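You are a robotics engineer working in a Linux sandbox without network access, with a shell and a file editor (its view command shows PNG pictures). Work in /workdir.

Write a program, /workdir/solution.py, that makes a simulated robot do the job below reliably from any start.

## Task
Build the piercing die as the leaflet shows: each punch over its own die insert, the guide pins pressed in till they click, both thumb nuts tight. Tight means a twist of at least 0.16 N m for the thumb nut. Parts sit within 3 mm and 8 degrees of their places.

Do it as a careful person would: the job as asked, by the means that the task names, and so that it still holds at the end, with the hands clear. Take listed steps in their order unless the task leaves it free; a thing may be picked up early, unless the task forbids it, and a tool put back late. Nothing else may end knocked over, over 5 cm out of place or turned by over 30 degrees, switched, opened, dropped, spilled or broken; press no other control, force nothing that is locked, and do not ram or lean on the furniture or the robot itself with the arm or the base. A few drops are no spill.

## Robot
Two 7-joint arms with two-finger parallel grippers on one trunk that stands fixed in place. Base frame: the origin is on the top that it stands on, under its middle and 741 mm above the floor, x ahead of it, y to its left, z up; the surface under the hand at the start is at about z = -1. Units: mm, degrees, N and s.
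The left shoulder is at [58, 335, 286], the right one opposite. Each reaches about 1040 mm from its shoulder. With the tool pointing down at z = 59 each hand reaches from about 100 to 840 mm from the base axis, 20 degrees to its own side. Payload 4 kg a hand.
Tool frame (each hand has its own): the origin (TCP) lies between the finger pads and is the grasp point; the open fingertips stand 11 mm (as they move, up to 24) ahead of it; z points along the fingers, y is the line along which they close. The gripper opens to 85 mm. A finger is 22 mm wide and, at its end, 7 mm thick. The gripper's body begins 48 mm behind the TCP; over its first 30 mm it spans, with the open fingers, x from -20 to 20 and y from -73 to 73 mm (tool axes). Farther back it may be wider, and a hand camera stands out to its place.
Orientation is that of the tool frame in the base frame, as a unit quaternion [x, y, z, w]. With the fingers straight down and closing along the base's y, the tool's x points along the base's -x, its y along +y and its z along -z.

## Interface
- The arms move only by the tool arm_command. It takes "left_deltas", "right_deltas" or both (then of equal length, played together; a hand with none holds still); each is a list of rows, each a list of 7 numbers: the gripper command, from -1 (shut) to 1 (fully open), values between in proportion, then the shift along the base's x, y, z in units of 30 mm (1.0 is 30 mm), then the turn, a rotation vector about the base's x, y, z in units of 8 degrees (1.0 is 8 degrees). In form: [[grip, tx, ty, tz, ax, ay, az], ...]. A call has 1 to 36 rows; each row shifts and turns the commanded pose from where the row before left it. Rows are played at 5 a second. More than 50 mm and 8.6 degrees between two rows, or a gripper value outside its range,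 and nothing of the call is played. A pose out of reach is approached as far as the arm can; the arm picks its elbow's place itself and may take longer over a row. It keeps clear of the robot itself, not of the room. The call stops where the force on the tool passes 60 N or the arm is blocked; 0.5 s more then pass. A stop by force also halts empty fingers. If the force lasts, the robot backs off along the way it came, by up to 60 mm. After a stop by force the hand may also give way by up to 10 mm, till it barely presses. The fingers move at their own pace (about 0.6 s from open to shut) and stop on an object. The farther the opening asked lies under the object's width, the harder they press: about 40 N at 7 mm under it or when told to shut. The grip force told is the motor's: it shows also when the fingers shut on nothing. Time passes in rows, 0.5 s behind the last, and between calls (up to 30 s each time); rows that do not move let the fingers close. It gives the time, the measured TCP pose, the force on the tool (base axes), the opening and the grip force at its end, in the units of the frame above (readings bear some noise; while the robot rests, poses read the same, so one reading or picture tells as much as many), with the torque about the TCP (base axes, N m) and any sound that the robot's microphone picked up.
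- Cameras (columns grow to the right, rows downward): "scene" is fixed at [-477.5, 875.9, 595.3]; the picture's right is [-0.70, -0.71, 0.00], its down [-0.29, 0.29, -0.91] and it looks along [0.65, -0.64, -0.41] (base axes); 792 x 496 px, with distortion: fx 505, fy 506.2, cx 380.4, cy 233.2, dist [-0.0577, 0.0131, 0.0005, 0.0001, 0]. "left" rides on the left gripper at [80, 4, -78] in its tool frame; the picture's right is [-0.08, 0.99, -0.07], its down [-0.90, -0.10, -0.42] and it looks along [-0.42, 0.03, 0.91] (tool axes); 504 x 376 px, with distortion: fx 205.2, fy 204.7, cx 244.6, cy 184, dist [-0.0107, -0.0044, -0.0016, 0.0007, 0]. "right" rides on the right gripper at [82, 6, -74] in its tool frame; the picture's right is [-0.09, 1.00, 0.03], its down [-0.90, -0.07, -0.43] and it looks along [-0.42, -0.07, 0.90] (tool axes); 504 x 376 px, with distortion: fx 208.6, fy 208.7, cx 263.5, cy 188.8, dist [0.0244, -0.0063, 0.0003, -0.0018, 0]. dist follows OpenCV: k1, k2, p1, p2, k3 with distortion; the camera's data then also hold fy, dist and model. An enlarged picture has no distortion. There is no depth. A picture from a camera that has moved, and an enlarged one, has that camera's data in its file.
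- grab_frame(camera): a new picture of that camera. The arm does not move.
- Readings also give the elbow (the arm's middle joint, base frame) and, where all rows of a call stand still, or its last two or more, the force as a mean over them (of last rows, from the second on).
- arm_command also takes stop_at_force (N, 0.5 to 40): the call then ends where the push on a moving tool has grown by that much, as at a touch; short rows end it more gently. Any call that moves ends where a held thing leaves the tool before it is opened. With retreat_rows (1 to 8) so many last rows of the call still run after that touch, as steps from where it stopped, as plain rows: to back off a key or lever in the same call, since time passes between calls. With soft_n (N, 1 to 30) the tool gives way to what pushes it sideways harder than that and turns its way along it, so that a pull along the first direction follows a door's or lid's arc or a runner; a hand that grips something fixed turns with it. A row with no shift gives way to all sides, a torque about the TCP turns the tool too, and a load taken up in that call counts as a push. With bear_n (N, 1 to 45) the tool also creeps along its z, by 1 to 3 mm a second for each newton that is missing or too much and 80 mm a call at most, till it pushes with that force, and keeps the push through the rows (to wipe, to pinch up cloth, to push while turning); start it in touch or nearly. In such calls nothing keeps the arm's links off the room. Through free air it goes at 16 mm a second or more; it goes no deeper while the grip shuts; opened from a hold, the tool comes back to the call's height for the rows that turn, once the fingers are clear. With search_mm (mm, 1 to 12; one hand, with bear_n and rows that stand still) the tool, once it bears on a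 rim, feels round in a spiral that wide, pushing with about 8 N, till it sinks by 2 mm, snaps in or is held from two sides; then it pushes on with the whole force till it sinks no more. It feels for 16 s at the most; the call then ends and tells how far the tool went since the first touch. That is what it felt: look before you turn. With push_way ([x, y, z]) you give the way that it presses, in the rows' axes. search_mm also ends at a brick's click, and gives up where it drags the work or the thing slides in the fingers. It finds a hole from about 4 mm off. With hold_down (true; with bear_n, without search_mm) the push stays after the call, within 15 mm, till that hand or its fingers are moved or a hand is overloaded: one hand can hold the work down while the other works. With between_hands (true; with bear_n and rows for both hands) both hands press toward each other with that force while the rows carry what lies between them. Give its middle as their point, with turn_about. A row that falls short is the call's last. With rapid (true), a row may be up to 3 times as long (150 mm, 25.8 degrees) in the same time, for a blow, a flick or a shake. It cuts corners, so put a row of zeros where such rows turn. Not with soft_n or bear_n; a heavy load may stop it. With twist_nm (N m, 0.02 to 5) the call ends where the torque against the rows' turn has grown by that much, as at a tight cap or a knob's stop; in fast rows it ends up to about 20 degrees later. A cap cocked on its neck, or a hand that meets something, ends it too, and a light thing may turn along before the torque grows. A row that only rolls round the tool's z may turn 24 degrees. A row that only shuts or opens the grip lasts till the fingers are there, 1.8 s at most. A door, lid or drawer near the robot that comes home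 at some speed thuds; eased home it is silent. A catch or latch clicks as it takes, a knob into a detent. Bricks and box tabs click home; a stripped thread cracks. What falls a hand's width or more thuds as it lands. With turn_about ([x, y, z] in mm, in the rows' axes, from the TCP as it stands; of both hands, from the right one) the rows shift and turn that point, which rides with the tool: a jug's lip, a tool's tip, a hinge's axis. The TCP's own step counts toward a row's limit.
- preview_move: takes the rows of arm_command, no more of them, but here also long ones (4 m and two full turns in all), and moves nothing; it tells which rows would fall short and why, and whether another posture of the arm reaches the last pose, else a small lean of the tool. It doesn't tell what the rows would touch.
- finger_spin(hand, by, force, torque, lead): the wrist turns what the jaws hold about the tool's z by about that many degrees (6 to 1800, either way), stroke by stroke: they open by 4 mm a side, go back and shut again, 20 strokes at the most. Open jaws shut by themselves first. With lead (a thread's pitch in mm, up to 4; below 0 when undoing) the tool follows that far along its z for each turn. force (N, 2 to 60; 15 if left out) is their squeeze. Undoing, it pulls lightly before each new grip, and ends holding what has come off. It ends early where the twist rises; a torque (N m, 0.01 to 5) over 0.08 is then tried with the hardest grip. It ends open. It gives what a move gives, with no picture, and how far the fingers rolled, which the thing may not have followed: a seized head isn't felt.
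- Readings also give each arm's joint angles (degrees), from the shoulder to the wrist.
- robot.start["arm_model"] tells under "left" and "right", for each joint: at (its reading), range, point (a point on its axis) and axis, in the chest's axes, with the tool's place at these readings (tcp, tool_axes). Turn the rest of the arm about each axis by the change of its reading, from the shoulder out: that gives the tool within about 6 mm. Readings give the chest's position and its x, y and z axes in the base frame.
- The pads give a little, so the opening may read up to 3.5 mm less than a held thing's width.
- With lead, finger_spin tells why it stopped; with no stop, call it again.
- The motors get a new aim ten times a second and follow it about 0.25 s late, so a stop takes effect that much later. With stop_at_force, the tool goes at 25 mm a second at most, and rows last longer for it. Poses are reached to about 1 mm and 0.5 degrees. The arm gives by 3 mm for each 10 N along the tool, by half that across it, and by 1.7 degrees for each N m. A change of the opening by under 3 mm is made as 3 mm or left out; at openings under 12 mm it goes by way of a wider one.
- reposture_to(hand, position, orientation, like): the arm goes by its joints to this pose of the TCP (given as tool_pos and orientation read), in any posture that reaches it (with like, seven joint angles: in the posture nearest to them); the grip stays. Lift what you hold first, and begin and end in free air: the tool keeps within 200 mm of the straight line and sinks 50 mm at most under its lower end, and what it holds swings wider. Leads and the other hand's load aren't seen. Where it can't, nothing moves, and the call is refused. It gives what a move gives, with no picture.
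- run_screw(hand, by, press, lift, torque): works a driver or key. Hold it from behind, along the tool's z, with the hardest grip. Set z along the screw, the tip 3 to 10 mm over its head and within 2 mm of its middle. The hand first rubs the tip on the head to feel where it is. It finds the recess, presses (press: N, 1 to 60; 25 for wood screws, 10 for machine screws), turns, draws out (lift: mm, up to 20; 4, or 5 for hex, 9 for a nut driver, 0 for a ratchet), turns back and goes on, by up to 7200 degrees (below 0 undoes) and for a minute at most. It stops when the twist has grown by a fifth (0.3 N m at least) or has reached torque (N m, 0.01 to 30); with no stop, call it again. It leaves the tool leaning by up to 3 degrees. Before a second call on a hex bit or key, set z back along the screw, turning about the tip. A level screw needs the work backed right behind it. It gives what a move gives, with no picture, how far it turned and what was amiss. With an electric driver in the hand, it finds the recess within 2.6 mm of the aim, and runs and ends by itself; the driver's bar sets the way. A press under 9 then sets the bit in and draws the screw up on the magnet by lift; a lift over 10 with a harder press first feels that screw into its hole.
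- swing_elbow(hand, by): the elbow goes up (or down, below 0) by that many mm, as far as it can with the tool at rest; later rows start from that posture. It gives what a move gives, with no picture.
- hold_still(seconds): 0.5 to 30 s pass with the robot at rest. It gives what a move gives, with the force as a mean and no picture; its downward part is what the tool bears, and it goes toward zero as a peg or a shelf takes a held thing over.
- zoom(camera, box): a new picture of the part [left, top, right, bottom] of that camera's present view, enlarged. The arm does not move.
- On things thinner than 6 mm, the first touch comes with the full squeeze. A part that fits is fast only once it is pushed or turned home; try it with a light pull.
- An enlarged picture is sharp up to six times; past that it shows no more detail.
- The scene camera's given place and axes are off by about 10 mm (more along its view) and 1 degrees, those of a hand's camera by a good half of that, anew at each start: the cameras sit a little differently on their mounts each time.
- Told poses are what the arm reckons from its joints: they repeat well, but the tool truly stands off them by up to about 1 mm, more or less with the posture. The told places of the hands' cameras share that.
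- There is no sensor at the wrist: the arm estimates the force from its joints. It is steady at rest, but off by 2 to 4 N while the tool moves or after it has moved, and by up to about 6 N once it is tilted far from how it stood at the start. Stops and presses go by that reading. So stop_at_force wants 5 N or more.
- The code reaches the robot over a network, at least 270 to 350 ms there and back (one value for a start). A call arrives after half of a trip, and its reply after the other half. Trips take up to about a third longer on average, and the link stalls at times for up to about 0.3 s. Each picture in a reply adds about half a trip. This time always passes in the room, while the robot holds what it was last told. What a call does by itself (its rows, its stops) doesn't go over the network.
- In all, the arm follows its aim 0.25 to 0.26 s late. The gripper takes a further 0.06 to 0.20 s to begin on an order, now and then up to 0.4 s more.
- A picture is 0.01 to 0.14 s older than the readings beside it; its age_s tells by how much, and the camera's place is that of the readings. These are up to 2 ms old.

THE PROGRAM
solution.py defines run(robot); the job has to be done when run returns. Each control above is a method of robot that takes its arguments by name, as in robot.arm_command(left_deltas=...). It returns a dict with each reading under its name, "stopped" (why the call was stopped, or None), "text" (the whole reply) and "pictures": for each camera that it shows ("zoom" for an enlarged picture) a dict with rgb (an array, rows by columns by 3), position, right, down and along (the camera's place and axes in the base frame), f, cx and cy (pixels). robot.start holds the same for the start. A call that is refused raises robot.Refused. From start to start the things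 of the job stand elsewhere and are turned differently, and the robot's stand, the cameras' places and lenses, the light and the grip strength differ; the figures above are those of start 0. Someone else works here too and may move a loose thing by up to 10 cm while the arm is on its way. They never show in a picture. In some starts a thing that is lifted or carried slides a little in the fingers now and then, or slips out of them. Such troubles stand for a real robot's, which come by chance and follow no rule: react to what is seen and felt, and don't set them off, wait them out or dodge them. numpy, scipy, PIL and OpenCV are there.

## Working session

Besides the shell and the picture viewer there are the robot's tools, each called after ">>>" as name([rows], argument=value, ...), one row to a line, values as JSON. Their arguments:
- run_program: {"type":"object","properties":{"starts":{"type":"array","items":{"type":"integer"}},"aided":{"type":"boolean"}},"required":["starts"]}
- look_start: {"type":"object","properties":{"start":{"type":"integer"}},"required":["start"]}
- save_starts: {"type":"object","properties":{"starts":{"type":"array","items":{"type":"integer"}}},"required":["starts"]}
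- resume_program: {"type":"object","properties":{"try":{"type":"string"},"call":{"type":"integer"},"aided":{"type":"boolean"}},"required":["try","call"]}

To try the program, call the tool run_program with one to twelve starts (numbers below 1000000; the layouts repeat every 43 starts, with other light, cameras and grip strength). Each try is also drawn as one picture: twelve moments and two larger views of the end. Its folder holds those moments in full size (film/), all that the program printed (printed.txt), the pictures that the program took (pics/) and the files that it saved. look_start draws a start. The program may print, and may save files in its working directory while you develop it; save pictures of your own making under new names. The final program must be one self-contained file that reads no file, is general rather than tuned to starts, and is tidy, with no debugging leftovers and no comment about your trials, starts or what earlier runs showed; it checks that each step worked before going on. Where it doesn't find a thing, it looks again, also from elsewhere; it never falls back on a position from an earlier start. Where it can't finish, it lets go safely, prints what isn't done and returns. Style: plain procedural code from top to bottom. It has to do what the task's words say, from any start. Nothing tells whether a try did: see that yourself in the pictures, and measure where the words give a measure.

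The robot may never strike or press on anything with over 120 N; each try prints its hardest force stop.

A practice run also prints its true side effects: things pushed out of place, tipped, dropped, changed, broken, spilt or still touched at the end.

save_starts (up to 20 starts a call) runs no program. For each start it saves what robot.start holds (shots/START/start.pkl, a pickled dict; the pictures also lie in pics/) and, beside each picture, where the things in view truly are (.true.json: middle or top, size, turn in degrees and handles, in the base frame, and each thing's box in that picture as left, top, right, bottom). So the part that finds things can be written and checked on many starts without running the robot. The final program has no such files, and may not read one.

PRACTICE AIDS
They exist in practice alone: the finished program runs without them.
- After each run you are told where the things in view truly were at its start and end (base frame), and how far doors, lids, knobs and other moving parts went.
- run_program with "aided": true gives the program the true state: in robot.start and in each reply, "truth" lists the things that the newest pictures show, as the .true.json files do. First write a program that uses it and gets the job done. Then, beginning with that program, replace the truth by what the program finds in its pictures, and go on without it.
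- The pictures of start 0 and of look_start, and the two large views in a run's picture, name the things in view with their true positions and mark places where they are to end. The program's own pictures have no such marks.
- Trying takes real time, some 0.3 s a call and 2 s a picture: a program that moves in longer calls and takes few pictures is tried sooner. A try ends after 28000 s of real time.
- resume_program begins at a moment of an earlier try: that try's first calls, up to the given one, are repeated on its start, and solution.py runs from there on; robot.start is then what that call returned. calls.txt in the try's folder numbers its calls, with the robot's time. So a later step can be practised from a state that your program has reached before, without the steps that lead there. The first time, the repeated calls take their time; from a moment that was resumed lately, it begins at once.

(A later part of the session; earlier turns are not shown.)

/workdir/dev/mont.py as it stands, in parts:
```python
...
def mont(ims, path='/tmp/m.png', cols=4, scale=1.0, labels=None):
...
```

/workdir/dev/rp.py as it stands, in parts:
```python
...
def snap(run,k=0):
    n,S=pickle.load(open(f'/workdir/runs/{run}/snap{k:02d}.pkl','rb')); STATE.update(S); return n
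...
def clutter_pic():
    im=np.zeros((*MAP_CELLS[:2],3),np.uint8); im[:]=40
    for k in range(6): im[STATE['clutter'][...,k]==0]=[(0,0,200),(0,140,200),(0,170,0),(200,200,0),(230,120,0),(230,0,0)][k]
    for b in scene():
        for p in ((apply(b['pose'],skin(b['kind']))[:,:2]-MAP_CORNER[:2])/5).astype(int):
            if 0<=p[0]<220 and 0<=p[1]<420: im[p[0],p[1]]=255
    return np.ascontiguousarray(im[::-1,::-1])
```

```bash
cd /workdir; cat src/j_task.py
```

```text
# ---------------------------------------------------------------- handling one part

def drop_stale(views):
    """Forgets the loose parts in whose place the views show bare ground."""
    parts, STATE['loose'] = STATE['loose'], []
    masks = [foreground(view) for view in views]
    for part in parts:
        points = apply(part['pose'], skin(part['kind']) * (0.8, 0.8, 0.95))
        labels = np.array([labels_at(mask, points[None]) for mask in masks])
        if (labels == 1).sum() < (labels > 1).sum() + 0.4 * len(points):
            STATE['loose'].append(part)


def relocated(body, views, riders=(), hiding=()):
    """A large flat body where the views show it now, or None; riders are given in its own frame.

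    It takes plenty of evidence to believe that the body has been moved far.
    """
    def fitted(guess, reaches):
        others = [moved(guess['pose'], rider) for rider in riders] + list(hiding)
        return fit(guess, views, reaches, others, slack=(5, 5, 1, 0.01, 0.01, 3))
    seen = fitted(body, (3, 2, 1.5, 1, 0.7))
    for x, y in product((-2, 2), repeat=2):
        seen = max(seen, fitted(moved(shift(x, y), body), (2, 1.5, 1, 0.7)), key=lambda other: other['match'])
    if seen['length'] > 300 and seen['match'] < 0.45:
        guesses = [dict(body, pose=body['pose'] @ turn(z=yaw)) for yaw in range(-45, 46, 3)]
        for guess in search(guesses, views[:4], (120, 120), 4)[:2]:
            far = fitted(guess, (5, 3, 2, 1.5, 1, 0.7))
            if far['match'] > seen['match'] and far['match'] * far['length'] > 420:
                seen = far
    return seen if seen['length'] > 120 and seen['match'] > (0.4 if seen['length'] > 300 else 0.6) else None


def review(views):
    """Brings up to date what is known of the shoe, the boards and the loose parts."""
    locate_shoe(sorted(views, key=lambda view: distance_to(STATE['shoe'], place_of(view))))
    for k, board in enumerate(STATE['fixtures'][:2]):
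        over = [view for view in views if distance_to(board, place_of(view) * (1, 1, 0)) < 60]
        seen = over and relocated(board, over, hiding=near(scene(board), place_of(board), 220))
        if seen and seen['match'] > 0.5 and np.abs(step_between(board['pose'], seen['pose'])).max() > 1.5:
            STATE['fixtures'][k] = seen
    drop_stale(views)


def seek():
    """Looks for missing parts: closely where there are leads, then over the whole table, each time less choosy."""
    for least, xs, first in ((0.5, (210, 430), 470), (0.45, (150, 330, 500), 590), (0.33, (), 0)):
        for x, y, _ in STATE['leads'][:3]:
            offsets = ((60, 70), (-40, 0), (60, -70)) if missing_kinds() else ()
            if views := [view for dx, dy in offsets for view in scan(x + dx, y + dy, 320)]:
                review(views)
                find_parts(views, missing_kinds(), (max(x - 180, -30), y - 220), (x + 180, y + 220), least)
        STATE['leads'] = []
        if missing_kinds() and (views := survey(xs=xs, first=first)):
            review(views)
            STATE['leads'] = find_all_parts(views)


def locate_shoe(views, hiding=()):
    """Brings the shoe's place up to date; tells whether the views show it."""
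    seen = relocated(STATE['shoe'], views, STATE['built'], hiding)
    STATE['shoe'] = seen or STATE['shoe']
    return bool(seen)


def refound(part, views, others):
    """A loose part as close views show it, at about the place where it was."""
    seen = refine(part, views, others, (2.5, 1.5, 1, 0.6, 0.4))
    if seen['match'] < 0.7:
        for guess in search([part, grounded(levelled(part) or part)], views[:1], (12, 12), 1):
            seen = max(seen, refine(guess, views, others, (1.5, 1, 0.6, 0.4)), key=lambda body: body['match'])
    return seen


def recheck(part, views):
    """Brings a loose part's pose up to date, also as to which end is which; one that is gone leaves a lead."""
    others = near(scene(part), place_of(part), 70)
    seen = refound(part, views, others)
    if not SHAPES[part['kind']]['flips']:
        other_way = refound(dict(seen, pose=seen['pose'] @ turn(x=180)), views, others)
        seen = max(seen, other_way,
                   key=lambda body: (body['match'] - 0.4 + 0.02 * body['pose'][2, 2] + 0.02 * (body is seen)) * body['length'])
    if seen['match'] > 0.4:
        part.update(seen)
        return True
    doubt(part)
    return False


def let_go(hand):
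    """Opens a little and draws back."""
    set_grip(hand, min(85, opening(hand) + 8))
    rise(hand, HOVER)
    STATE['held'] = None


def comes_free(hand):
    """Draws the held part up a little, with a light pull at most; tells whether it came."""
    goal = shift(z=14) @ STATE['aim'][hand]
    feel(hand, goal, 12, stride=1.2)
    return is_at(hand, goal)


def pick_up(part, target):
    """Takes hold of a part so that it can go to the target. Returns the plan for that, or None."""
    views = []
    for _ in range(4):
        plan = plan_move(part['kind'], access_here(part), target)
        if not plan:
            return None
        hand, tool = plan['hand'], plan['source'] @ plan['grip']
        above = over(tool, HOVER)
        if views and np.abs(step_between(tool_pose(hand), above)).max() < 8:
            break
        if not travel(hand, above):
            return None
        set_grip(hand, min(85, plan['width'] + 30))
        views = [look_at(hand, part, 14)]
        if not recheck(part, views):
            return None
    else:
        return None
    part['pose'], STATE['grip'][hand] = plan['source'], plan['width'] + plan['gap']
    follow(hand, [over(tool, 22)], stride=10, rest=1)
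    feel(hand, tool, 8, stride=3)
    reached = has_reached(hand, tool)
    if not recheck(part, views + [look_at(hand, part, 8)]) or not reached:
        follow(hand, [above], stride=20)
        return None
    follow(hand, [shift(*(part['pose'] - plan['source'])[:2, 3]) @ tool])
    set_grip(hand, 0)
    nominal = np.linalg.inv(plan['grip'])
    offset = step_between(nominal, np.linalg.inv(tool_pose(hand)) @ part['pose']) * (1, 0, 1, 0, 1, 0)
    STATE['held'] = dict(kind=part['kind'], width=plan['width'], pose=nudged(nominal, offset), taken=nudged(nominal, offset))
    STATE['leads'] = [place_of(part)]
    forget(part)
    if part['kind'] == 'thumb nut' and is_over_shoe(part) and not comes_free(hand):
        unscrew(hand)
    if holding(hand):
        rise(hand, HOVER)
    if holding(hand):
        return plan
    STATE['failed'][hand].append(tool)
    let_go(hand)
    return None


def in_hand(hand):
    return moved(tool_pose(hand), STATE['held'])


def check_grip(hand):
    """Looks how the part sits between the fingers, where it may have slid. Tells whether it is still there."""
    if not holding(hand):
        return False
    held = STATE['held']
    view = moved(np.linalg.inv(tool_pose(hand)), look_at(hand, in_hand(hand), 10))
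    firm = fit(dict(held, pose=held['taken']), [view], (1, 0.6, 0.4, 0.3), slack=(0.6, 0.3, 0.3, 0.2, 0.5, 0.3))
    starts = [nudged(held['pose'], np.array([x, 0, z, 0, 0, 0]))
              for x, z in ((0, 0), (-2, 0), (2, 0), (-4.5, 0), (4.5, 0), (0, 5))]
    slid = max((fit(dict(held, pose=pose), [view], (4, 3, 2, 1.5, 1, 0.6, 0.4, 0.3), slack=(8, 0.3, 8, 0.2, 20, 0.3))
                for pose in starts), key=lambda body: body['match'])
    # The distance from the camera shows only in the part's size, so a change of it counts as far as others go with it.
    ray, slide = unit(place_of(held) - place_of(view)), place_of(slid) - held['taken'][:3, 3]
    likely, doubt = 0.5 + slide @ slide - (slide @ ray) ** 2, (33 / held['width']) ** 2
    slid = moved(shift(*-ray * (slide @ ray) * doubt / (doubt + likely)), slid)
    STATE['held'] = dict(slid, taken=slid['pose']) if min(1, slid['match']) > firm['match'] + 0.1 else firm
    return holding(hand)


def tool_to_put(target):
    """The tool pose that brings the held part to the target."""
    return target @ np.linalg.inv(STATE['held']['pose'])


def lose(hand):
    """Notes that the part has left the fingers."""
    STATE['leads'].insert(0, place_of(in_hand(hand)))
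    let_go(hand)


def set_down(hand):
    """Lowers the held part until it rests on something, and lets go."""
    if gap_under(in_hand(hand)) > 3:
        feel(hand, shift(z=-gap_under(in_hand(hand)) - 2) @ STATE['aim'][hand], 6, stride=4)
    STATE['loose'].append(in_hand(hand))
    let_go(hand)


def put_down(hand, targets):
    """Takes the held part to the first of the resting poses that it can get to."""
    for target in targets:
        if holding(hand) and all(travel(hand, over(tool_to_put(target), height)) and check_grip(hand)
                                 for height in (HOVER, HOVER - 8)):
            feel(hand, shift(z=-2) @ tool_to_put(target), 6, stride=3)
            break
    if holding(hand):
        set_down(hand)
    else:
        lose(hand)


def set_aside(part, seat=None, limit=np.inf):
    """Moves a part to a free spot; tells whether there was a way to try that costs less than the limit."""
    spot = access_to_spot(part, seat, limit)
    plan = spot and pick_up(part, spot)
    if plan:
        put_down(plan['hand'], [plan['target'], plan['source']])
    return bool(spot)


def shove(part):
    """Pushes a part that cannot be gripped a little way along; tells whether there was a way to try."""
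    hand, tool, way = plan_shove(part)
    if hand and travel(hand, over(tool, HOVER)):
        set_grip(hand, 0)
        feel(hand, tool, 8, stride=3)
        if is_at(hand, tool):
            feel(hand, shift(*way) @ tool, 8, stride=3, tries=2)
        STATE['failed'][hand].append(tool)
        rise(hand, HOVER)
        set_grip(hand, 60)
        STATE['leads'] = [place_of(part) + way]
        forget(part)
    return bool(hand)


def make_room(part, seat):
    """Gets a part out of a place from which it cannot go to its seat, if need be by moving what is next to it."""
    neighbours = sorted(near(STATE['loose'], place_of(part), 45), key=lambda other: distance_to(other, place_of(part)))
    if not (set_aside(part, seat) or any(set_aside(other) for other in neighbours[1:]) or shove(part)):
        doubt(part)


# ---------------------------------------------------------------- building

def look_at_shoe(hand):
    return locate_shoe([look_at(hand, STATE['shoe'], 20)], [in_hand(hand)] if STATE['held'] else [])


def height_over(hand, target):
    return place_of(in_hand(hand))[2] - (STATE['shoe']['pose'] @ target)[2, 3]


def line_up(hand, target, lift):
    """Brings the held part straight over its target (shoe frame), by sight; a hidden shoe is looked at from beside."""
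    sighted = False
    for extra in (25, 6, 6, 6):
        goal = shift(z=lift + extra) @ tool_to_put(STATE['shoe']['pose'] @ target)
        if not (travel(hand, goal) and check_grip(hand)):
            return False
        sighted = look_at_shoe(hand) or sighted or any(
            travel(hand, shift(z=100) @ goal @ shift(y=y)) and look_at_shoe(hand) for y in (70, -70))
        if not sighted:
            return False
        goal = shift(z=lift + extra) @ tool_to_put(STATE['shoe']['pose'] @ target)
        if extra < 10 and is_at(hand, goal):
            follow(hand, [shift(z=-2) @ goal])
            return True
    return False


def lower(hand, target, enough):
    """Lowers the held part to its target, or to less than enough over it, feeling for the way where it is held up.

    Tells how high over the target it ends.
    """
    for way in (dict(soft_n=2), dict(search_mm=2), dict(search_mm=3.5), None):
        feel(hand, shift(z=-1 - height_over(hand, target)) @ STATE['aim'][hand], 9)
        if not holding(hand) or height_over(hand, target) < enough or not way:
            break
        bear(hand, [10], **way)
        enough = max(enough, 2.3)
    return height_over(hand, target)


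def seen_in_place(step, highest):
    """The part of a step as the busy hand sees it on its place or up to a height over it (shoe frame), or None."""
    hand = STATE['busy']
    look_at_shoe(hand)
    part = dict(kind=step[0], pose=STATE['shoe']['pose'] @ shift(*step[1]))
    guesses = [moved(shift(z=lift), part) for lift in np.arange(0, max(highest, 0) + 3, 2.5)]
    views = [look(hand, [apply(guess['pose'], skin(step[0])) for guess in guesses], 8)]
    best = max((fit(guess, views, (1.5, 1, 0.6, 0.4), die(), (0.15, 0.15, 3, 1.5, 1.5, 1.5)) for guess in guesses),
               key=lambda body: body['match'])
    return moved(np.linalg.inv(STATE['shoe']['pose']), best) if best['match'] > 0.4 else None


def press(part, forces):
    """Presses on a part (shoe frame) with the flat of the shut fingertips, toward its high side if it is cocked."""
    form = SHAPES[part['kind']]
    uphill = np.clip(30 * part['pose'][2, :2], -1, 1) * np.maximum(skin(part['kind'])[:, :2].max(0) - 8, 0) * 0.6
    top = apply(STATE['shoe']['pose'] @ part['pose'], np.r_[uphill, form['top']])
    tools = np.array([pointing(top + fingertip(0) * UP, heading) for heading in range(0, 360, 15)])
    (cost, index), hand = min((roomiest(hand, shift(z=-4) @ tools, reluctance(hand, tools) + 4 * (hand != STATE['busy']),
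                                        hand_hull(0), boxed(scene())), hand) for hand in HANDS)
    tool = np.linalg.inv(STATE['shoe']['pose']) @ tools[index]
    if np.isinf(cost) or not travel(hand, shift(z=HOVER) @ tools[index]) or not look_at_shoe(hand):
        return
    set_grip(hand, 0)
    tool = STATE['shoe']['pose'] @ tool
    if travel(hand, shift(z=6) @ tool):
        feel(hand, shift(z=-3) @ tool, 7, stride=1.5)
        bear(hand, forces, soft_n=2)
    rise(hand, 25)
    set_grip(hand, 60)


def bring_home(step, highest, clicks):
    """Presses on a part until it is seen in its place, a pin until it also clicks; tells whether it is there."""
    kind, place, entry = step
    seen = seen_in_place(step, highest)
    for forces in ((8, 14),) if entry else PRESS_FORCES:
        silent = kind == 'guide pin' and STATE['clicks'] == clicks
        if seen and (silent or place_of(seen)[2] > place[2] + (2 if entry else 1.3)) and abs(place[0]) < 70:
            press(seen, forces)
            seen = seen_in_place(step, highest)
    if seen and abs(place_of(seen)[2] - place[2]) > 2.4:
        STATE['loose'].append(moved(STATE['shoe']['pose'], seen))
        return False
    return bool(seen)


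def spin(hand, by, calls, **options):
    """Turns the nut between the fingers, in so many calls at most; tells whether the torque asked for was reached."""
    for _ in range(calls):
        reason = call('finger_spin', hand=hand, by=by, lead=NUT_LEAD * by / abs(by), **options)['stopped']
        STATE['aim'][hand], STATE['grip'][hand] = tool_pose(hand), opening(hand)
        if reason:
            return 'torque asked for' in reason
    return False


def unscrew(hand):
    """Takes the gripped nut off its thread; a hand that stands aslant cannot do that and opens instead."""
    if angle_between(tool_pose(hand)[:3, 2], -UP) < 5:
        spin(hand, -1800, 5)
        set_grip(hand, 0)
    else:
        set_grip(hand, opening(hand) + 8)


def screw_on(hand, step):
    """Runs the held nut down its stud and tells whether it is felt to be tight and not seen to stand high.

    One that jams is undone again; one that turns idly is drawn up until the thread catches or it comes off.
    """
    feel(hand, shift(z=-10) @ STATE['aim'][hand], 6, stride=1.2)
    for _ in range(3):
        if tight := spin(hand, 1800, 4, torque=NUT_SNUG):
            spin(hand, 90, 2, torque=NUT_FIRM)
        seen = seen_in_place(step, 10)
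        height = place_of(seen)[2] - step[1][2] if seen else 2
        if tight and height < 2.5:
            return True
        feel(hand, shift(z=height - height_over(hand, shift(*step[1]))) @ STATE['aim'][hand], 8)
        set_grip(hand, 0)
        if tight:
            unscrew(hand)
        if comes_free(hand):
            break
    return False


def is_held_square():
    """Whether the held part is seen to lie along the tool's axis, so that the wrist can turn it."""
    held = STATE['held']
    return held['match'] > 0.4 and np.linalg.norm(place_of(held)[:2]) < 1.8 and angle_between(held['pose'][:3, 2], -UP) < 3


def put_in(plan, step):
    """Takes the held part so far into its place that it is guided there; tells whether that worked."""
    kind, _, entry = step
    hand, target = plan['hand'], np.linalg.inv(STATE['shoe']['pose']) @ plan['target']
    lift = entry - SHAPES[kind]['foot'] - target[2, 3]
    enough, guided = (2, max(2.3, lift - 20)) if entry else (max(1, lift - 3.5), max(2.3, lift - 3.5))
    for _ in range(3):
        if line_up(hand, target, lift):
            if kind == 'thumb nut' and not is_held_square():
                return False
            if screw_on(hand, step) if kind == 'thumb nut' else lower(hand, target, enough) < guided:
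                return True
        if not holding(hand):
            return False
        rise(hand, max(0, lift + 10 - height_over(hand, target)))
    STATE['failed'][hand].append(tool_pose(hand))
    return False


def fit_part(part, step, seat):
    """One try at putting a loose part in its place; tells whether it is there now."""
    plan, clicks = pick_up(part, seat), STATE['clicks']
    if not plan:
        return False
    if not put_in(plan, step):
        put_down(plan['hand'], [plan['source']])
        return False
    highest = height_over(plan['hand'], shift(*step[1]))
    lose(plan['hand'])
    return step[0] == 'thumb nut' or bring_home(step, highest, clicks)


def do_step(step):
    """Keeps at one step of the leaflet until its part is in place; whatever else lies on the shoe is taken off first."""
    kind, STATE['failed'] = step[0], {hand: [] for hand in HANDS}
    for attempt in range(20):
        if kind in missing_kinds():
            seek()
        parts = [part for part in STATE['loose'] if part['kind'] == kind]
        if not parts:
            raise RuntimeError(f'no {kind} was found')
        part = min(parts, key=lambda part: distance_to(STATE['shoe'], place_of(part)))
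        strays = [other for other in STATE['loose'] if other is not part and is_over_shoe(other)]
        seat = access_to_seat(part, step)
        if strays:
            make_room(strays[0], None)
        elif not (plan := plan_move(kind, access_here(part), seat)):
            make_room(part, seat)
        elif plan['cost'] > 27 and attempt < 6 and set_aside(part, seat, plan['cost'] - 2):
            continue
        elif fit_part(part, step, seat):
            STATE['built'].append(dict(kind=kind, pose=shift(*step[1])))
            return
    raise RuntimeError(f'the {kind} would not go into its place')


def stand_clear():
    """Sets down whatever is still held and takes the hands away from the work."""
    try:
        if STATE['busy'] and holding(STATE['busy']):
            set_down(STATE['busy'])
        park()
    except (RuntimeError, STATE['robot'].Refused) as trouble:
        print(f'The hands may not be clear: {trouble}.')


def run(robot):
    cv2.setNumThreads(1)
    STATE.update(robot=robot, readings=dict(robot.start), grip=dict.fromkeys(HANDS, 85), cameras={}, busy=None, held=None,
                 clicks=0, table=0.0, shoe=None, fixtures=[], loose=[], built=[], leads=[], doubted=[],
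                 failed={hand: [] for hand in HANDS}, clutter=np.full(MAP_CELLS, np.inf))
    STATE['robot parts'] = [dict(kind='post', pose=shift())]
    STATE['aim'] = {hand: tool_pose(hand) for hand in HANDS}
    for hand in HANDS:
        picture = robot.start['pictures'][hand]
        told = np.linalg.inv(tool_pose(hand)) @ camera_pose(picture)
        STATE['cameras'][hand] = dict(told=told, mount=told, scale=1.0, f=picture['f'], centre=(picture['cx'], picture['cy']))
        STATE['robot parts'].append(dict(kind='arm base', pose=shift(*SHOULDER[hand][:2])))
    try:
        explore()
        seek()
        for step in STEPS:
            do_step(step)
        print('The die is built.')
    except (RuntimeError, robot.Refused) as trouble:
        print(f'Stopped: {trouble}. Not fitted:', ', '.join(kind for kind, _, _ in STEPS[len(STATE['built']):]))
    finally:
        stand_clear()
```

```bash
cd /workdir; ls runs | tail -20; cat dev/rp.py; cat dev/pl.py; cat dev/hooks.py; cat dev/lib.py; cat dev/lg.sh; cat dev/rs.sh
```

```text
023_start13
024_start11
024_start17
024_start20
024_start21
024_start22
024_start23
024_start24
024_start25
025_start25
026_start25
027_start25
028_start26
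028_start27
028_start28
028_start29
028_start30
028_start31
028_start32
028_start63
exec(open('/workdir/dev/lib.py').read())
def rec(run):
    out=[None]; f=open(f'/workdir/runs/{run}/rec.pkl','rb')
    try:
        while 1: out.append(pickle.load(f))
    except Exception: return out
def snap(run,k=0):
    n,S=pickle.load(open(f'/workdir/runs/{run}/snap{k:02d}.pkl','rb')); STATE.update(S); return n
def dec(r): return dict(r,pictures={c:dict(p,rgb=cv2.imdecode(p['rgb'],1)) for c,p in r['pictures'].items()})
def upto(R,n):
    for c,r in R[1:n+1]:
        if r: STATE['readings'].update(r)
def view(R,n,fingers=False):
    upto(R,n); p=dec(R[n][1])['pictures']['zoom']; h=min(HANDS,key=lambda h:np.linalg.norm(tool_pose(h)[:3,3]-p['position']))
    return make_view(h,p,opening(h),fingers)
class Replay:
    class Refused(Exception): pass
    def __init__(s,R,n,end=10**9): s.R=R; s.n=n; s.end=end
    def __getattr__(s,name):
        def f(**a):
            s.n+=1
            if s.n>=len(s.R) or s.n>s.end or s.R[s.n][0]!=name: raise StopIteration((s.n,name))
            if s.R[s.n][1] is None: raise s.Refused()
            return dec(s.R[s.n][1])
        return f
def scans(R,a=30,b=146):
    ns=[n for n in range(a,b) if R[n][0]=='zoom' and R[n-1][0]!='zoom' and all(n+i<len(R) and R[n+i][0]=='zoom' for i in range(7))]
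    return [dict(stitch([view(R,n+i) for i in range(7)]),n=n) for n in ns]
def fresh():
    STATE.setdefault('doubted',[]); STATE['failed']={h:[] for h in HANDS}
    if STATE['clutter'].ndim==2: STATE['clutter']=np.full(MAP_CELLS,np.inf)
def clutter_pic():
    im=np.zeros((*MAP_CELLS[:2],3),np.uint8); im[:]=40
    for k in range(6): im[STATE['clutter'][...,k]==0]=[(0,0,200),(0,140,200),(0,170,0),(200,200,0),(230,120,0),(230,0,0)][k]
    for b in scene():
        for p in ((apply(b['pose'],skin(b['kind']))[:,:2]-MAP_CORNER[:2])/5).astype(int):
            if 0<=p[0]<220 and 0<=p[1]<420: im[p[0],p[1]]=255
    return np.ascontiguousarray(im[::-1,::-1])
exec(open('/workdir/dev/rp.py').read())
def desc(p): return p and '%s c%.0f w%.0f gap%d tilt %d>%d'%(p['hand'],p['cost'],p['width'],p['gap'],angle_between((p['source']@p['grip'])[:3,2],-UP),angle_between((p['target']@p['grip'])[:3,2],-UP))+' at %s'%p['target'][:2,3].round()
_s=open('/workdir/dev/t11.py').read(); exec(_s[_s.index('def sim'):_s.index("if __name__")])
def blame(hand,tool,hull,part=None):
    return (round(float(strain(hand,tool[None])[0]),1),round(float(strain(hand,shift(z=90)@tool[None])[0]),1),joints_for(hand,tool).round(),[(b['kind'],l,c.round(1)) for b in scene(part) for l in (0,HOVER) if (c:=crowding(over(tool[None],l),hull,boxed([b]))[0]-crowding(over(tool[None],l),hull,[])[0])>0.3],crowding(tool[None],hull,[]))


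# ======== DEV HOOKS (not in the final program)
import pickle as _pk, time as _tm, traceback as _tb, sys as _sys, os as _os, resource as _rs
np.set_printoptions(precision=1,suppress=True,linewidth=200)
_D=dict(depth=0,n=0,log=None,rec=None,truth=None)
def _L(*a):
    _D['log'].write('%4d %6.1f %s%s\n'%(_D['n'],STATE.get('readings',{}).get('t',0),' '*_D['depth'],' '.join(map(str,a)))); _D['log'].flush()
def _pose(T):
    return '[%.1f %.1f %.1f t%.1f h%.1f]'%(*T[:3,3],angle_between(T[:3,2],UP),heading_of(T))
def _s(x):
    if isinstance(x,dict):
        if 'kind' in x: return '<%s %s m%.2f/%d>'%(x['kind'],_pose(x['pose']),x.get('match',0),x.get('length',0))
        if 'grip' in x: return '<plan %s c%.1f w%.0f gap%d grip%s target%s>'%(x['hand'],x['cost'],x['width'],x['gap'],_pose(np.linalg.inv(x['grip'])),_pose(x['target']))
        return 'v%s'%x.get('n','') if 'image' in x else '{}'
    if isinstance(x,np.ndarray): return _pose(x) if x.shape==(4,4) else str(x) if x.size<7 else 'arr'
    if isinstance(x,(list,tuple)): return '('+' '.join(_s(e) for e in x[:4])+')'
    if isinstance(x,float): return '%.1f'%x
    return 'fn' if callable(x) else str(x)
def _wrap(name,post=None,enter=False):
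    f=globals().get(name)
    if f is None: return
    def g(*a,**k):
        head=name+' '+' '.join(_s(x) for x in a); t=_tm.process_time()
        if name in('do_step',) and _D['rec']:
            _pk.dump((_D['n'],{k:v for k,v in STATE.items() if k!='robot'}|{'readings':{k:v for k,v in STATE['readings'].items() if k!='pictures'}}),open('snap%02d.pkl'%len(STATE['built']),'wb'))
        if enter: _L('>',head)
        _D['depth']+=1
        try: r=f(*a,**k)
        finally: _D['depth']-=1
        t=_tm.process_time()-t
        _L('< '+name if enter else head,'->',_s(r),post(*a) if post else '','cpu%.0f'%t if t>1 else ''); return r
    globals()[name]=g
for _n in 'explore do_step fit_part pick_up set_aside seek line_up lower press screw_on put_down shove'.split(): _wrap(_n,enter=True)
for _n in 'travel find_fixture access_to_spot plan_shove spin'.split(): _wrap(_n)
def _tru(step,*a):
    T=_D['truth'] or []; sh=[t for t in T if 'shoe' in t['name']]
    if not sh: return ''
    S=shift(*sh[0]['centre'][:2],sh[0]['foot_top_z'][0]+22)@turn(z=sh[0]['yaw'])
    return 'TRUE '+' '.join('%s t%s'%(np.round(local(S,t['centre'])-step[1]),t.get('tilt')) for t in T if all(w in t['name'] for w in step[0].split()) and np.linalg.norm(local(S,t['centre'])-step[1])<70)
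_wrap('seen_in_place',_tru)
_wrap('calibrate',lambda h:(step_between(STATE['cameras'][h]['told'],STATE['cameras'][h]['mount']),round(STATE['cameras'][h]['scale'],4),_s(STATE['shoe'])))
_wrap('adjust_camera',lambda h,v,s,*a:[round(float(b['match']),2) for b in s])
_wrap('recheck',lambda p,*a:_s(p)); _wrap('check_grip',lambda *a:_s(STATE['held'])); _wrap('locate_shoe',lambda *a:_s(STATE['shoe']))
_wrap('find_parts',lambda *a:'missing %s\n'%missing_kinds()+'\n'.join('      '+_s(b) for b in STATE['loose']))
_call=call
def call(control,**a):
    try: r=_call(control,**a)
    except STATE['robot'].Refused as e:
        _L('REFUSED',control,e)
        if _D['rec']: _pk.dump((control,None),_D['rec'])
        _D['n']+=1; raise
    _D['n']+=1
    if r.get('truth'): _D['truth']=r['truth']
    if _D['rec']:
        q=dict(r); q['pictures']={c:dict(p,rgb=cv2.imencode('.png',p['rgb'],[cv2.IMWRITE_PNG_COMPRESSION,1])[1]) for c,p in (r.get('pictures') or {}).items()}; _pk.dump((control,q),_D['rec']); _D['rec'].flush()
    ex=[l[:400] for l in r['text'].split('\n') if not l.startswith(('left_','right_','chest','t:','stops so','head pan')) and 'joints allow' not in l] if control!='zoom' else []
    opt={k:v for k,v in a.items() if k in('stop_at_force','bear_n','search_mm','by','torque','twist_nm','soft_n')}
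    h=a.get('hand') or ('left' if 'left_deltas' in a else 'right')
    if ex or opt: _L(' .',control[:3],opt,r[h+'_tool_pos'],'F',r[h+'_ft_force'],'M',r[h+'_ft_torque'][2],'w',r[h+'_gripper_width'],*ex)
    return r
_zoomed=zoomed
def zoomed(*a,**k): return dict(_zoomed(*a,**k),n=_D['n'])
_run=run
def run(robot):
    _D.update(log=open('log.txt','w'),rec=open('rec.pkl','wb')); _pk.dump(dict(robot.start),open('start.pkl','wb'))
    try: _run(robot)
    except Exception: _L(_tb.format_exc()); print(_tb.format_exc()[-300:])
    finally: _L('END cpu',round(_tm.process_time()),'MB',_rs.getrusage(0).ru_maxrss//1024,'built',len(STATE['built']))
import glob,pickle,time,sys,os
for _f in sorted(glob.glob('/workdir/src/*.py')): exec(compile(open(_f).read(),_f,'exec'))
sys.path.insert(0,"/workdir/dev"); from mont import mont
np.set_printoptions(precision=2,suppress=True,linewidth=170)
cv2.setNumThreads(1)
S5=[0, 1, 2, 3, 7, 9, 11, 12, 14, 15, 18, 19]
CAL=pickle.load(open('/workdir/dev/cal3.pkl','rb'))
C5=pickle.load(open('/workdir/dev/c5.pkl','rb'))
def st_tool(s,h):
    T=shift(*s[h+'_tool_pos']); T[:3,:3]=Rotation.from_quat(s[h+'_orientation']).as_matrix(); return T
def load5(s,cal=True):
    L=pickle.load(open(f'/workdir/runs/005_start{s}/log.pkl','rb')); STATE['cameras']={}
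    for h in HANDS:
        e=[e for e in L if e['tag']==h+' grip 8'][0]
        told=np.linalg.inv(st_tool(e['state'],h))@camera_pose(e['pic']); c=CAL[s,h][0][6:]*cal
        STATE['cameras'][h]=dict(told=told,mount=told@shift(*c[:3])@turn(*-c[3:6]),scale=1+c[6]/100)
    if cal: STATE['cameras']={h:dict(C5[s,h]) for h in HANDS}
    STATE['table']=CAL[s,'left'][1][2]-22
    return L
def ev(e): return make_view(e['hand'],e['pic'],e['state'][e['hand']+'_gripper_width'])
def survey5(s):
    L=load5(s)
    return [stitch([ev(e) for e in L if e['tag']==f'{h} survey {k}']) for h in HANDS for k in range(6)]
def drawn(view,bodies,col=(0,255,0),sp=3,others=()):
    im=(view['image'][...,:3]*(0.5+0.5*(view['image'][...,3:]>0))).astype(np.uint8)
    for b in bodies:
        for p in project(view,outline(b,view['pose'][:3,3],sp,[o for o in others if o is not b])[0]):
            if np.all(np.abs(p)<5000): cv2.circle(im,tuple(np.int32(p*16)),8,col,-1,cv2.LINE_AA,4)
    return im
def crop(view,im,X,r=40,sc=3):
    u=project(view,X); return cv2.resize(cv2.getRectSubPix(im,(2*r,2*r),(float(u[0]),float(u[1]))),None,fx=sc,fy=sc,interpolation=cv2.INTER_CUBIC)
def yaw_of(T): return np.degrees(np.arctan2(T[1,0],T[0,0]))
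#!/bin/bash
# lg.sh run_start from to
awk -v a=${2:-0} -v b=${3:-99999} '$1+0>=a && $1+0<=b && $1 ~ /^[0-9]/ {$2=""; print}' /workdir/runs/$1/log.txt | sed -E "s/np.float64//g; s/array//g; s/stopped in row [0-9]+ \((left|right) hand\): //; s/the force on the tool changed by as much.*/TOUCH/; s/; the commanded pose.*//; s/the (left|right) tool went since the first touch/went/; s/'stop_at_force': /saf/; s/, / /g; s/ +/ /g; s/locate_shoe \((v[0-9]+)\) \(.*\) ->/shoe \1/; s/ t0.0//g; s/ M -?[0-9.]+ w/ w/; s/it sank and bears.*/SANK/; s/recheck <[^>]*>/recheck/" | grep -v "travel .* True\|> pick_up\|< lower\|> lower\|< press\|> line_up\|< line_up -> True\|< do_step" | cut -c1-${W:-170}
#!/bin/bash
# rs.sh run k upto [extra files]: builds a solution.py that resumes at step k
cd /workdir; echo "UPTO=$3; _run=_resume('$1',$2)" > /tmp/rs.py; dev/mk.sh dev/res.py /tmp/rs.py $4
n=$(python -c "
import pickle;print(pickle.load(open('runs/$1/snap%02d.pkl'%$2,'rb'))[0])")
r=$(awk -v n=$n '/REFUSED/ && $1+0<n' runs/$1/log.txt | wc -l); t=$(awk -v n=$n '$1==n{print $2; exit}' runs/$1/log.txt); echo "n $n refused $r time $t"; grep -B1 -A1 " $t s" runs/$1/calls.txt
```

```bash
cd /workdir; python dev/an.py '028*'; ls runs/028_start27 runs/028_start29; ls shots | tr '\n' ' '
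```

```text
028_start26 seek@145 | small insert: set_aside@170 retry@196 set_aside@196 | guide pin: set_aside@404 set_aside@469 | spring: no_recheck@619 retry@619 seek@619 | thumb nut: set_aside@886 set_aside@936 | END cpu 192 MB 210 built 19
028_start27 seek@145 | guide pin: set_aside@784 no_recheck@790 seek@790 set_aside@1007 | holder plate: no_shoe@1194 no_shoe@1196 no_shoe@1208 | small punch: unseen@1280 retry@1280 seek@1280 set_aside@1305 | square punch: SLIP@1361 no_travel@1361 no_line_up@1361 retry@1363 seek@1363 | collar: set_aside@1460 STOP(stopped in row 8 (left hand): the force on the tool passed its limit a)@1463 no_travel@1463 retry@1463 set_aside@1463 STOP(stopped in row 8 (left hand): the force on the tool passed its limit a)@1466 no_travel@1466 retry@1466 set_aside@1466 no_travel@1467 retry@1467 set_aside@1467 STOP(stopped (left hand): the arm was blocked (hand on something outside);)@1468 no_travel@1468 retry@1468 set_aside@1468 no_recheck@1473 seek@1473 set_aside@1652 STOP(stopped in row 6 (left hand): the force on the tool passed its limit a)@1660 no_travel@1660 STOP(stopped in row 9 (left hand): the force on the tool passed its limit a)@1663 no_travel@1663 retry@1663 STOP(stopped in row 8 (left hand): the force on the tool passed its limit a)@1666 no_travel@1666 retry@1666 STOP(stopped in row 8 (left hand): the force on the tool passed its limit a)@1669 no_travel@1669 retry@1669 STOP(stopped in row 8 (left hand): the force on the tool passed its limit a)@1672 no_travel@1672 retry@1672 no_travel@1673 retry@1673 STOP(stopped in row 5 (left hand): the force on the tool passed its limit a)@1676 no_travel@1676 retry@1676 set_aside@1676 STOP(stopped in row 4 (left hand): the force on the tool passed its limit a)@1679 no_travel@1679 set_aside@1679 STOP(stopped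 in row 6 (left hand): the force on the tool passed its limit a)@1684 no_travel@1684 set_aside@1684 STOP(stopped in row 6 (left hand): the force on the tool passed its limit a)@1689 no_travel@1689 set_aside@1689 STOP(stopped in row 6 (left hand): the force on the tool passed its limit a)@1694 no_travel@1694 set_aside@1694 STOP(stopped in row 7 (left hand): the force on the tool passed its limit a)@1697 no_travel@1697 set_aside@1697 STOP(stopped in row 6 (left hand): the force on the tool passed its limit a)@1700 no_travel@1700 set_aside@1700 STOP(stopped in row 7 (left hand): the force on the tool passed its limit a)@1703 no_travel@1703 set_aside@1703 STOP(stopped in row 7 (left hand): the force on the tool passed its limit a)@1706 no_travel@1706 | END cpu 448 MB 229 built 15
028_start28 seek@146 | guide pin: set_aside@275 set_aside@340 shove@340 seek@349 set_aside@374 SLIP@386 no_travel@386 seek@388 set_aside@412 SLIP@424 no_travel@424 seek@426 set_aside@450 SLIP@483 no_travel@483 no_line_up@483 retry@485 seek@485 | collar: SLIP@787 no_travel@787 no_line_up@787 retry@789 seek@789 | END cpu 143 MB 210 built 19
028_start29 seek@145 | guide pin: set_aside@259 set_aside@326 | spacer: SLIP@432 retry@434 seek@434 | spring: STOP(stopped in row 7 (left hand): the force on the tool passed its limit a)@548 no_travel@548 retry@548 set_aside@548 | thumb nut: set_aside@771 set_aside@822 | END cpu 175 MB 209 built 19
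028_start30 seek@145 | square insert: set_aside@214 | guide pin: set_aside@342 refused@375 set_aside@408 refused@441 | thumb nut: set_aside@778 | END cpu 164 MB 213 built 19
028_start31 seek@145 | guide pin: set_aside@289 set_aside@356 | spacer: retry@436 | collar: no_shoe@703 refused@704 refused@716 | thumb nut: set_aside@796 | END cpu 143 MB 207 built 19
028_start32 seek@145 | guide pin: set_aside@344 | thumb nut: set_aside@737 | END cpu 107 MB 211 built 19
028_start63 seek@145 | guide pin: set_aside@275 set_aside@275 set_aside@296 set_aside@313 shove@313 seek@321 set_aside@346 | spring: retry@590 | END cpu 178 MB 211 built 19
runs/028_start27:
calls.txt
film
film.png
log.txt
pics
printed.txt
rec.pkl
snap00.pkl
snap01.pkl
snap02.pkl
snap03.pkl
snap04.pkl
snap05.pkl
snap06.pkl
snap07.pkl
snap08.pkl
snap09.pkl
snap10.pkl
snap11.pkl
snap12.pkl
snap13.pkl
snap14.pkl
snap15.pkl
solution.py
start.pkl

runs/028_start29:
calls.txt
film
film.png
log.txt
pics
printed.txt
rec.pkl
snap00.pkl
snap01.pkl
snap02.pkl
snap03.pkl
snap04.pkl
snap05.pkl
snap06.pkl
snap07.pkl
snap08.pkl
snap09.pkl
snap10.pkl
snap11.pkl
snap12.pkl
snap13.pkl
snap14.pkl
snap15.pkl
snap16.pkl
snap17.pkl
snap18.pkl
solution.py
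start.pkl
0 1 10 11 12 13 14 15 16 17 18 19 2 3 4 5 6 7 8 9 
```

>>> save_starts(starts=[20,21,22,23,24,25,26,27,28,29,30,31,32,70,72])

```text
shots/20: start.pkl, pics/000_scene.true.json, pics/000_right.true.json, pics/000_left.true.json
shots/21: start.pkl, pics/000_scene.true.json, pics/000_right.true.json, pics/000_left.true.json
shots/22: start.pkl, pics/000_scene.true.json, pics/000_right.true.json, pics/000_left.true.json
shots/23: start.pkl, pics/000_scene.true.json, pics/000_right.true.json, pics/000_left.true.json
shots/24: start.pkl, pics/000_scene.true.json, pics/000_right.true.json, pics/000_left.true.json
shots/25: start.pkl, pics/000_scene.true.json, pics/000_right.true.json, pics/000_left.true.json
shots/26: start.pkl, pics/000_scene.true.json, pics/000_right.true.json, pics/000_left.true.json
shots/27: start.pkl, pics/000_scene.true.json, pics/000_right.true.json, pics/000_left.true.json
shots/28: start.pkl, pics/000_scene.true.json, pics/000_right.true.json, pics/000_left.true.json
shots/29: start.pkl, pics/000_scene.true.json, pics/000_right.true.json, pics/000_left.true.json
shots/30: start.pkl, pics/000_scene.true.json, pics/000_right.true.json, pics/000_left.true.json
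shots/31: start.pkl, pics/000_scene.true.json, pics/000_right.true.json, pics/000_left.true.json
shots/32: start.pkl, pics/000_scene.true.json, pics/000_right.true.json, pics/000_left.true.json
shots/70: start.pkl, pics/000_scene.true.json, pics/000_right.true.json, pics/000_left.true.json
shots/72: start.pkl, pics/000_scene.true.json, pics/000_right.true.json, pics/000_left.true.json
```

```bash
cd /workdir/dev; cat > /tmp/a.py <<'E'
exec(open('/workdir/dev/rp.py').read())
ims=[]
for run in ('028_start27','028_start29'):
    snap(run,0); ims.append(cv2.resize(clutter_pic(),None,fx=2,fy=2,interpolation=cv2.INTER_NEAREST)[...,::-1])
mont(ims,cols=1)
E
python /tmp/a.py
```

```text
(no output)
```

View /tmp/m.png

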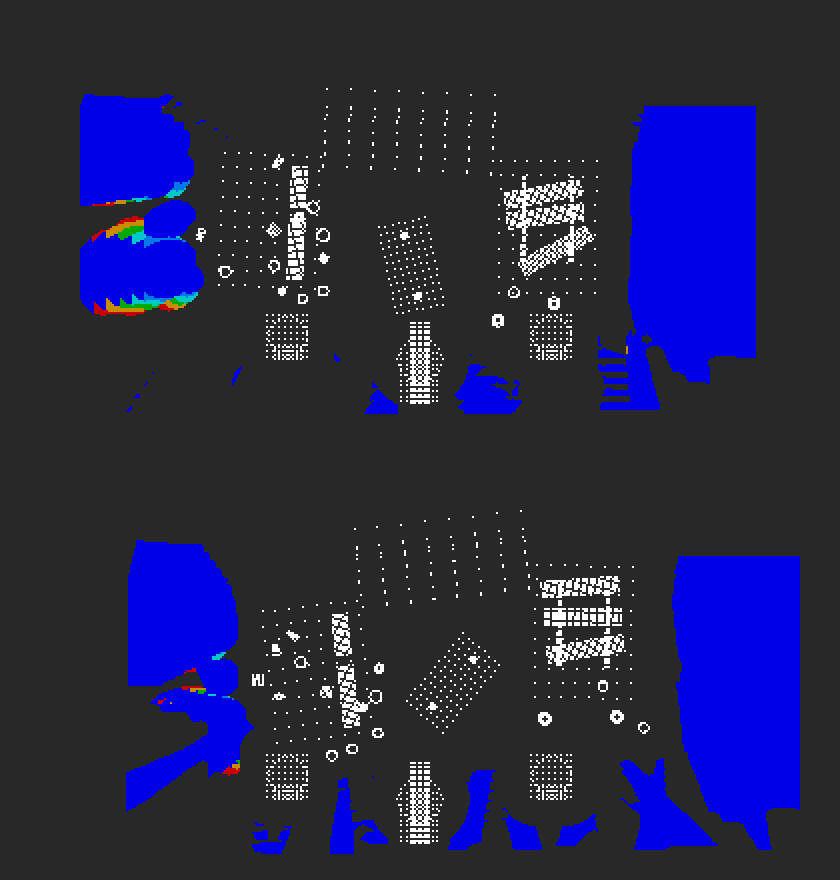

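```bash
cd /workdir/dev; cat > /tmp/a.py <<'E'
exec(open('/workdir/dev/rp.py').read())
import json
ims=[]
for s in (27,70,29,72):
    im=cv2.imread(f'/workdir/shots/{s}/pics/000_scene.png')[...,::-1]; ims.append(im)
mont(ims,cols=2)
T=json.load(open('/workdir/shots/27/pics/000_scene.true.json'))
print(type(T),len(T))
for t in (T if isinstance(T,list) else T.get('things',T)): print(t if not isinstance(t,dict) else {k:v for k,v in t.items() if k in('name','centre','size','top','yaw','tilt')})
E
python /tmp/a.py
```

```text
<class 'dict'> 2
{'name': 'die shoe', 'centre': [235.0, 24.0, 45.0], 'size': [220.0, 120.0, 110.0], 'yaw': -168.0, 'tilt': 0}
{'name': 'small round die insert', 'centre': [152.0, 295.0, 1.0], 'size': [22.0, 22.0, 22.0], 'yaw': 116.0, 'tilt': 0}
{'name': 'small round piercing punch', 'centre': [171.0, 346.0, 17.0], 'size': [16.0, 16.0, 53.0], 'yaw': -171.0, 'tilt': 0}
{'name': 'square die insert', 'centre': [323.0, 368.0, 13.0], 'size': [24.0, 24.0, 22.0], 'yaw': -138.0, 'tilt': 0}
{'name': 'square piercing punch', 'centre': [253.0, 241.0, 17.0], 'size': [18.0, 18.0, 53.0], 'yaw': 53.0, 'tilt': 0}
{'name': 'large round die insert', 'centre': [311.0, 243.0, 1.0], 'size': [30.0, 30.0, 22.0], 'yaw': -75.0, 'tilt': 0}
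{'name': 'large round piercing punch', 'centre': [357.0, 303.0, 29.0], 'size': [22.0, 22.0, 53.0], 'yaw': -85.0, 'tilt': 0}
{'name': 'pillar spacer', 'centre': [172.0, 243.0, -2.0], 'size': [24.0, 24.0, 16.0], 'yaw': 16.0, 'tilt': 0}
{'name': 'urethane spring', 'centre': [381.0, 269.0, 15.0], 'size': [27.0, 27.0, 25.0], 'yaw': 70.0, 'tilt': 0}
{'name': 'pillar collar', 'centre': [235.0, 365.0, 9.0], 'size': [23.0, 23.0, 12.0], 'yaw': 180.0, 'tilt': 0}
{'name': 'pillar spacer', 'centre': [168.0, -235.0, 10.0], 'size': [24.0, 24.0, 16.0], 'yaw': -161.0, 'tilt': 0}
{'name': 'urethane spring', 'centre': [221.0, 487.0, 15.0], 'size': [27.0, 27.0, 25.0], 'yaw': 160.0, 'tilt': 0}
{'name': 'pillar collar', 'centre': [-6.0, -394.0, -3.0], 'size': [23.0, 23.0, 12.0], 'yaw': 157.0, 'tilt': 0}
{'name': 'stripper plate', 'centre': [413.0, -307.0, 14.0], 'size': [190.0, 38.0, 8.0], 'yaw': -80.0, 'tilt': 0}
{'name': 'punch holder plate', 'centre': [272.0, -339.0, 15.0], 'size': [190.0, 38.0, 10.0], 'yaw': 118.0, 'tilt': 0}
{'name': 'backing plate', 'centre': [358.0, -312.0, 14.0], 'size': [190.0, 38.0, 8.0], 'yaw': -82.0, 'tilt': 0}
```

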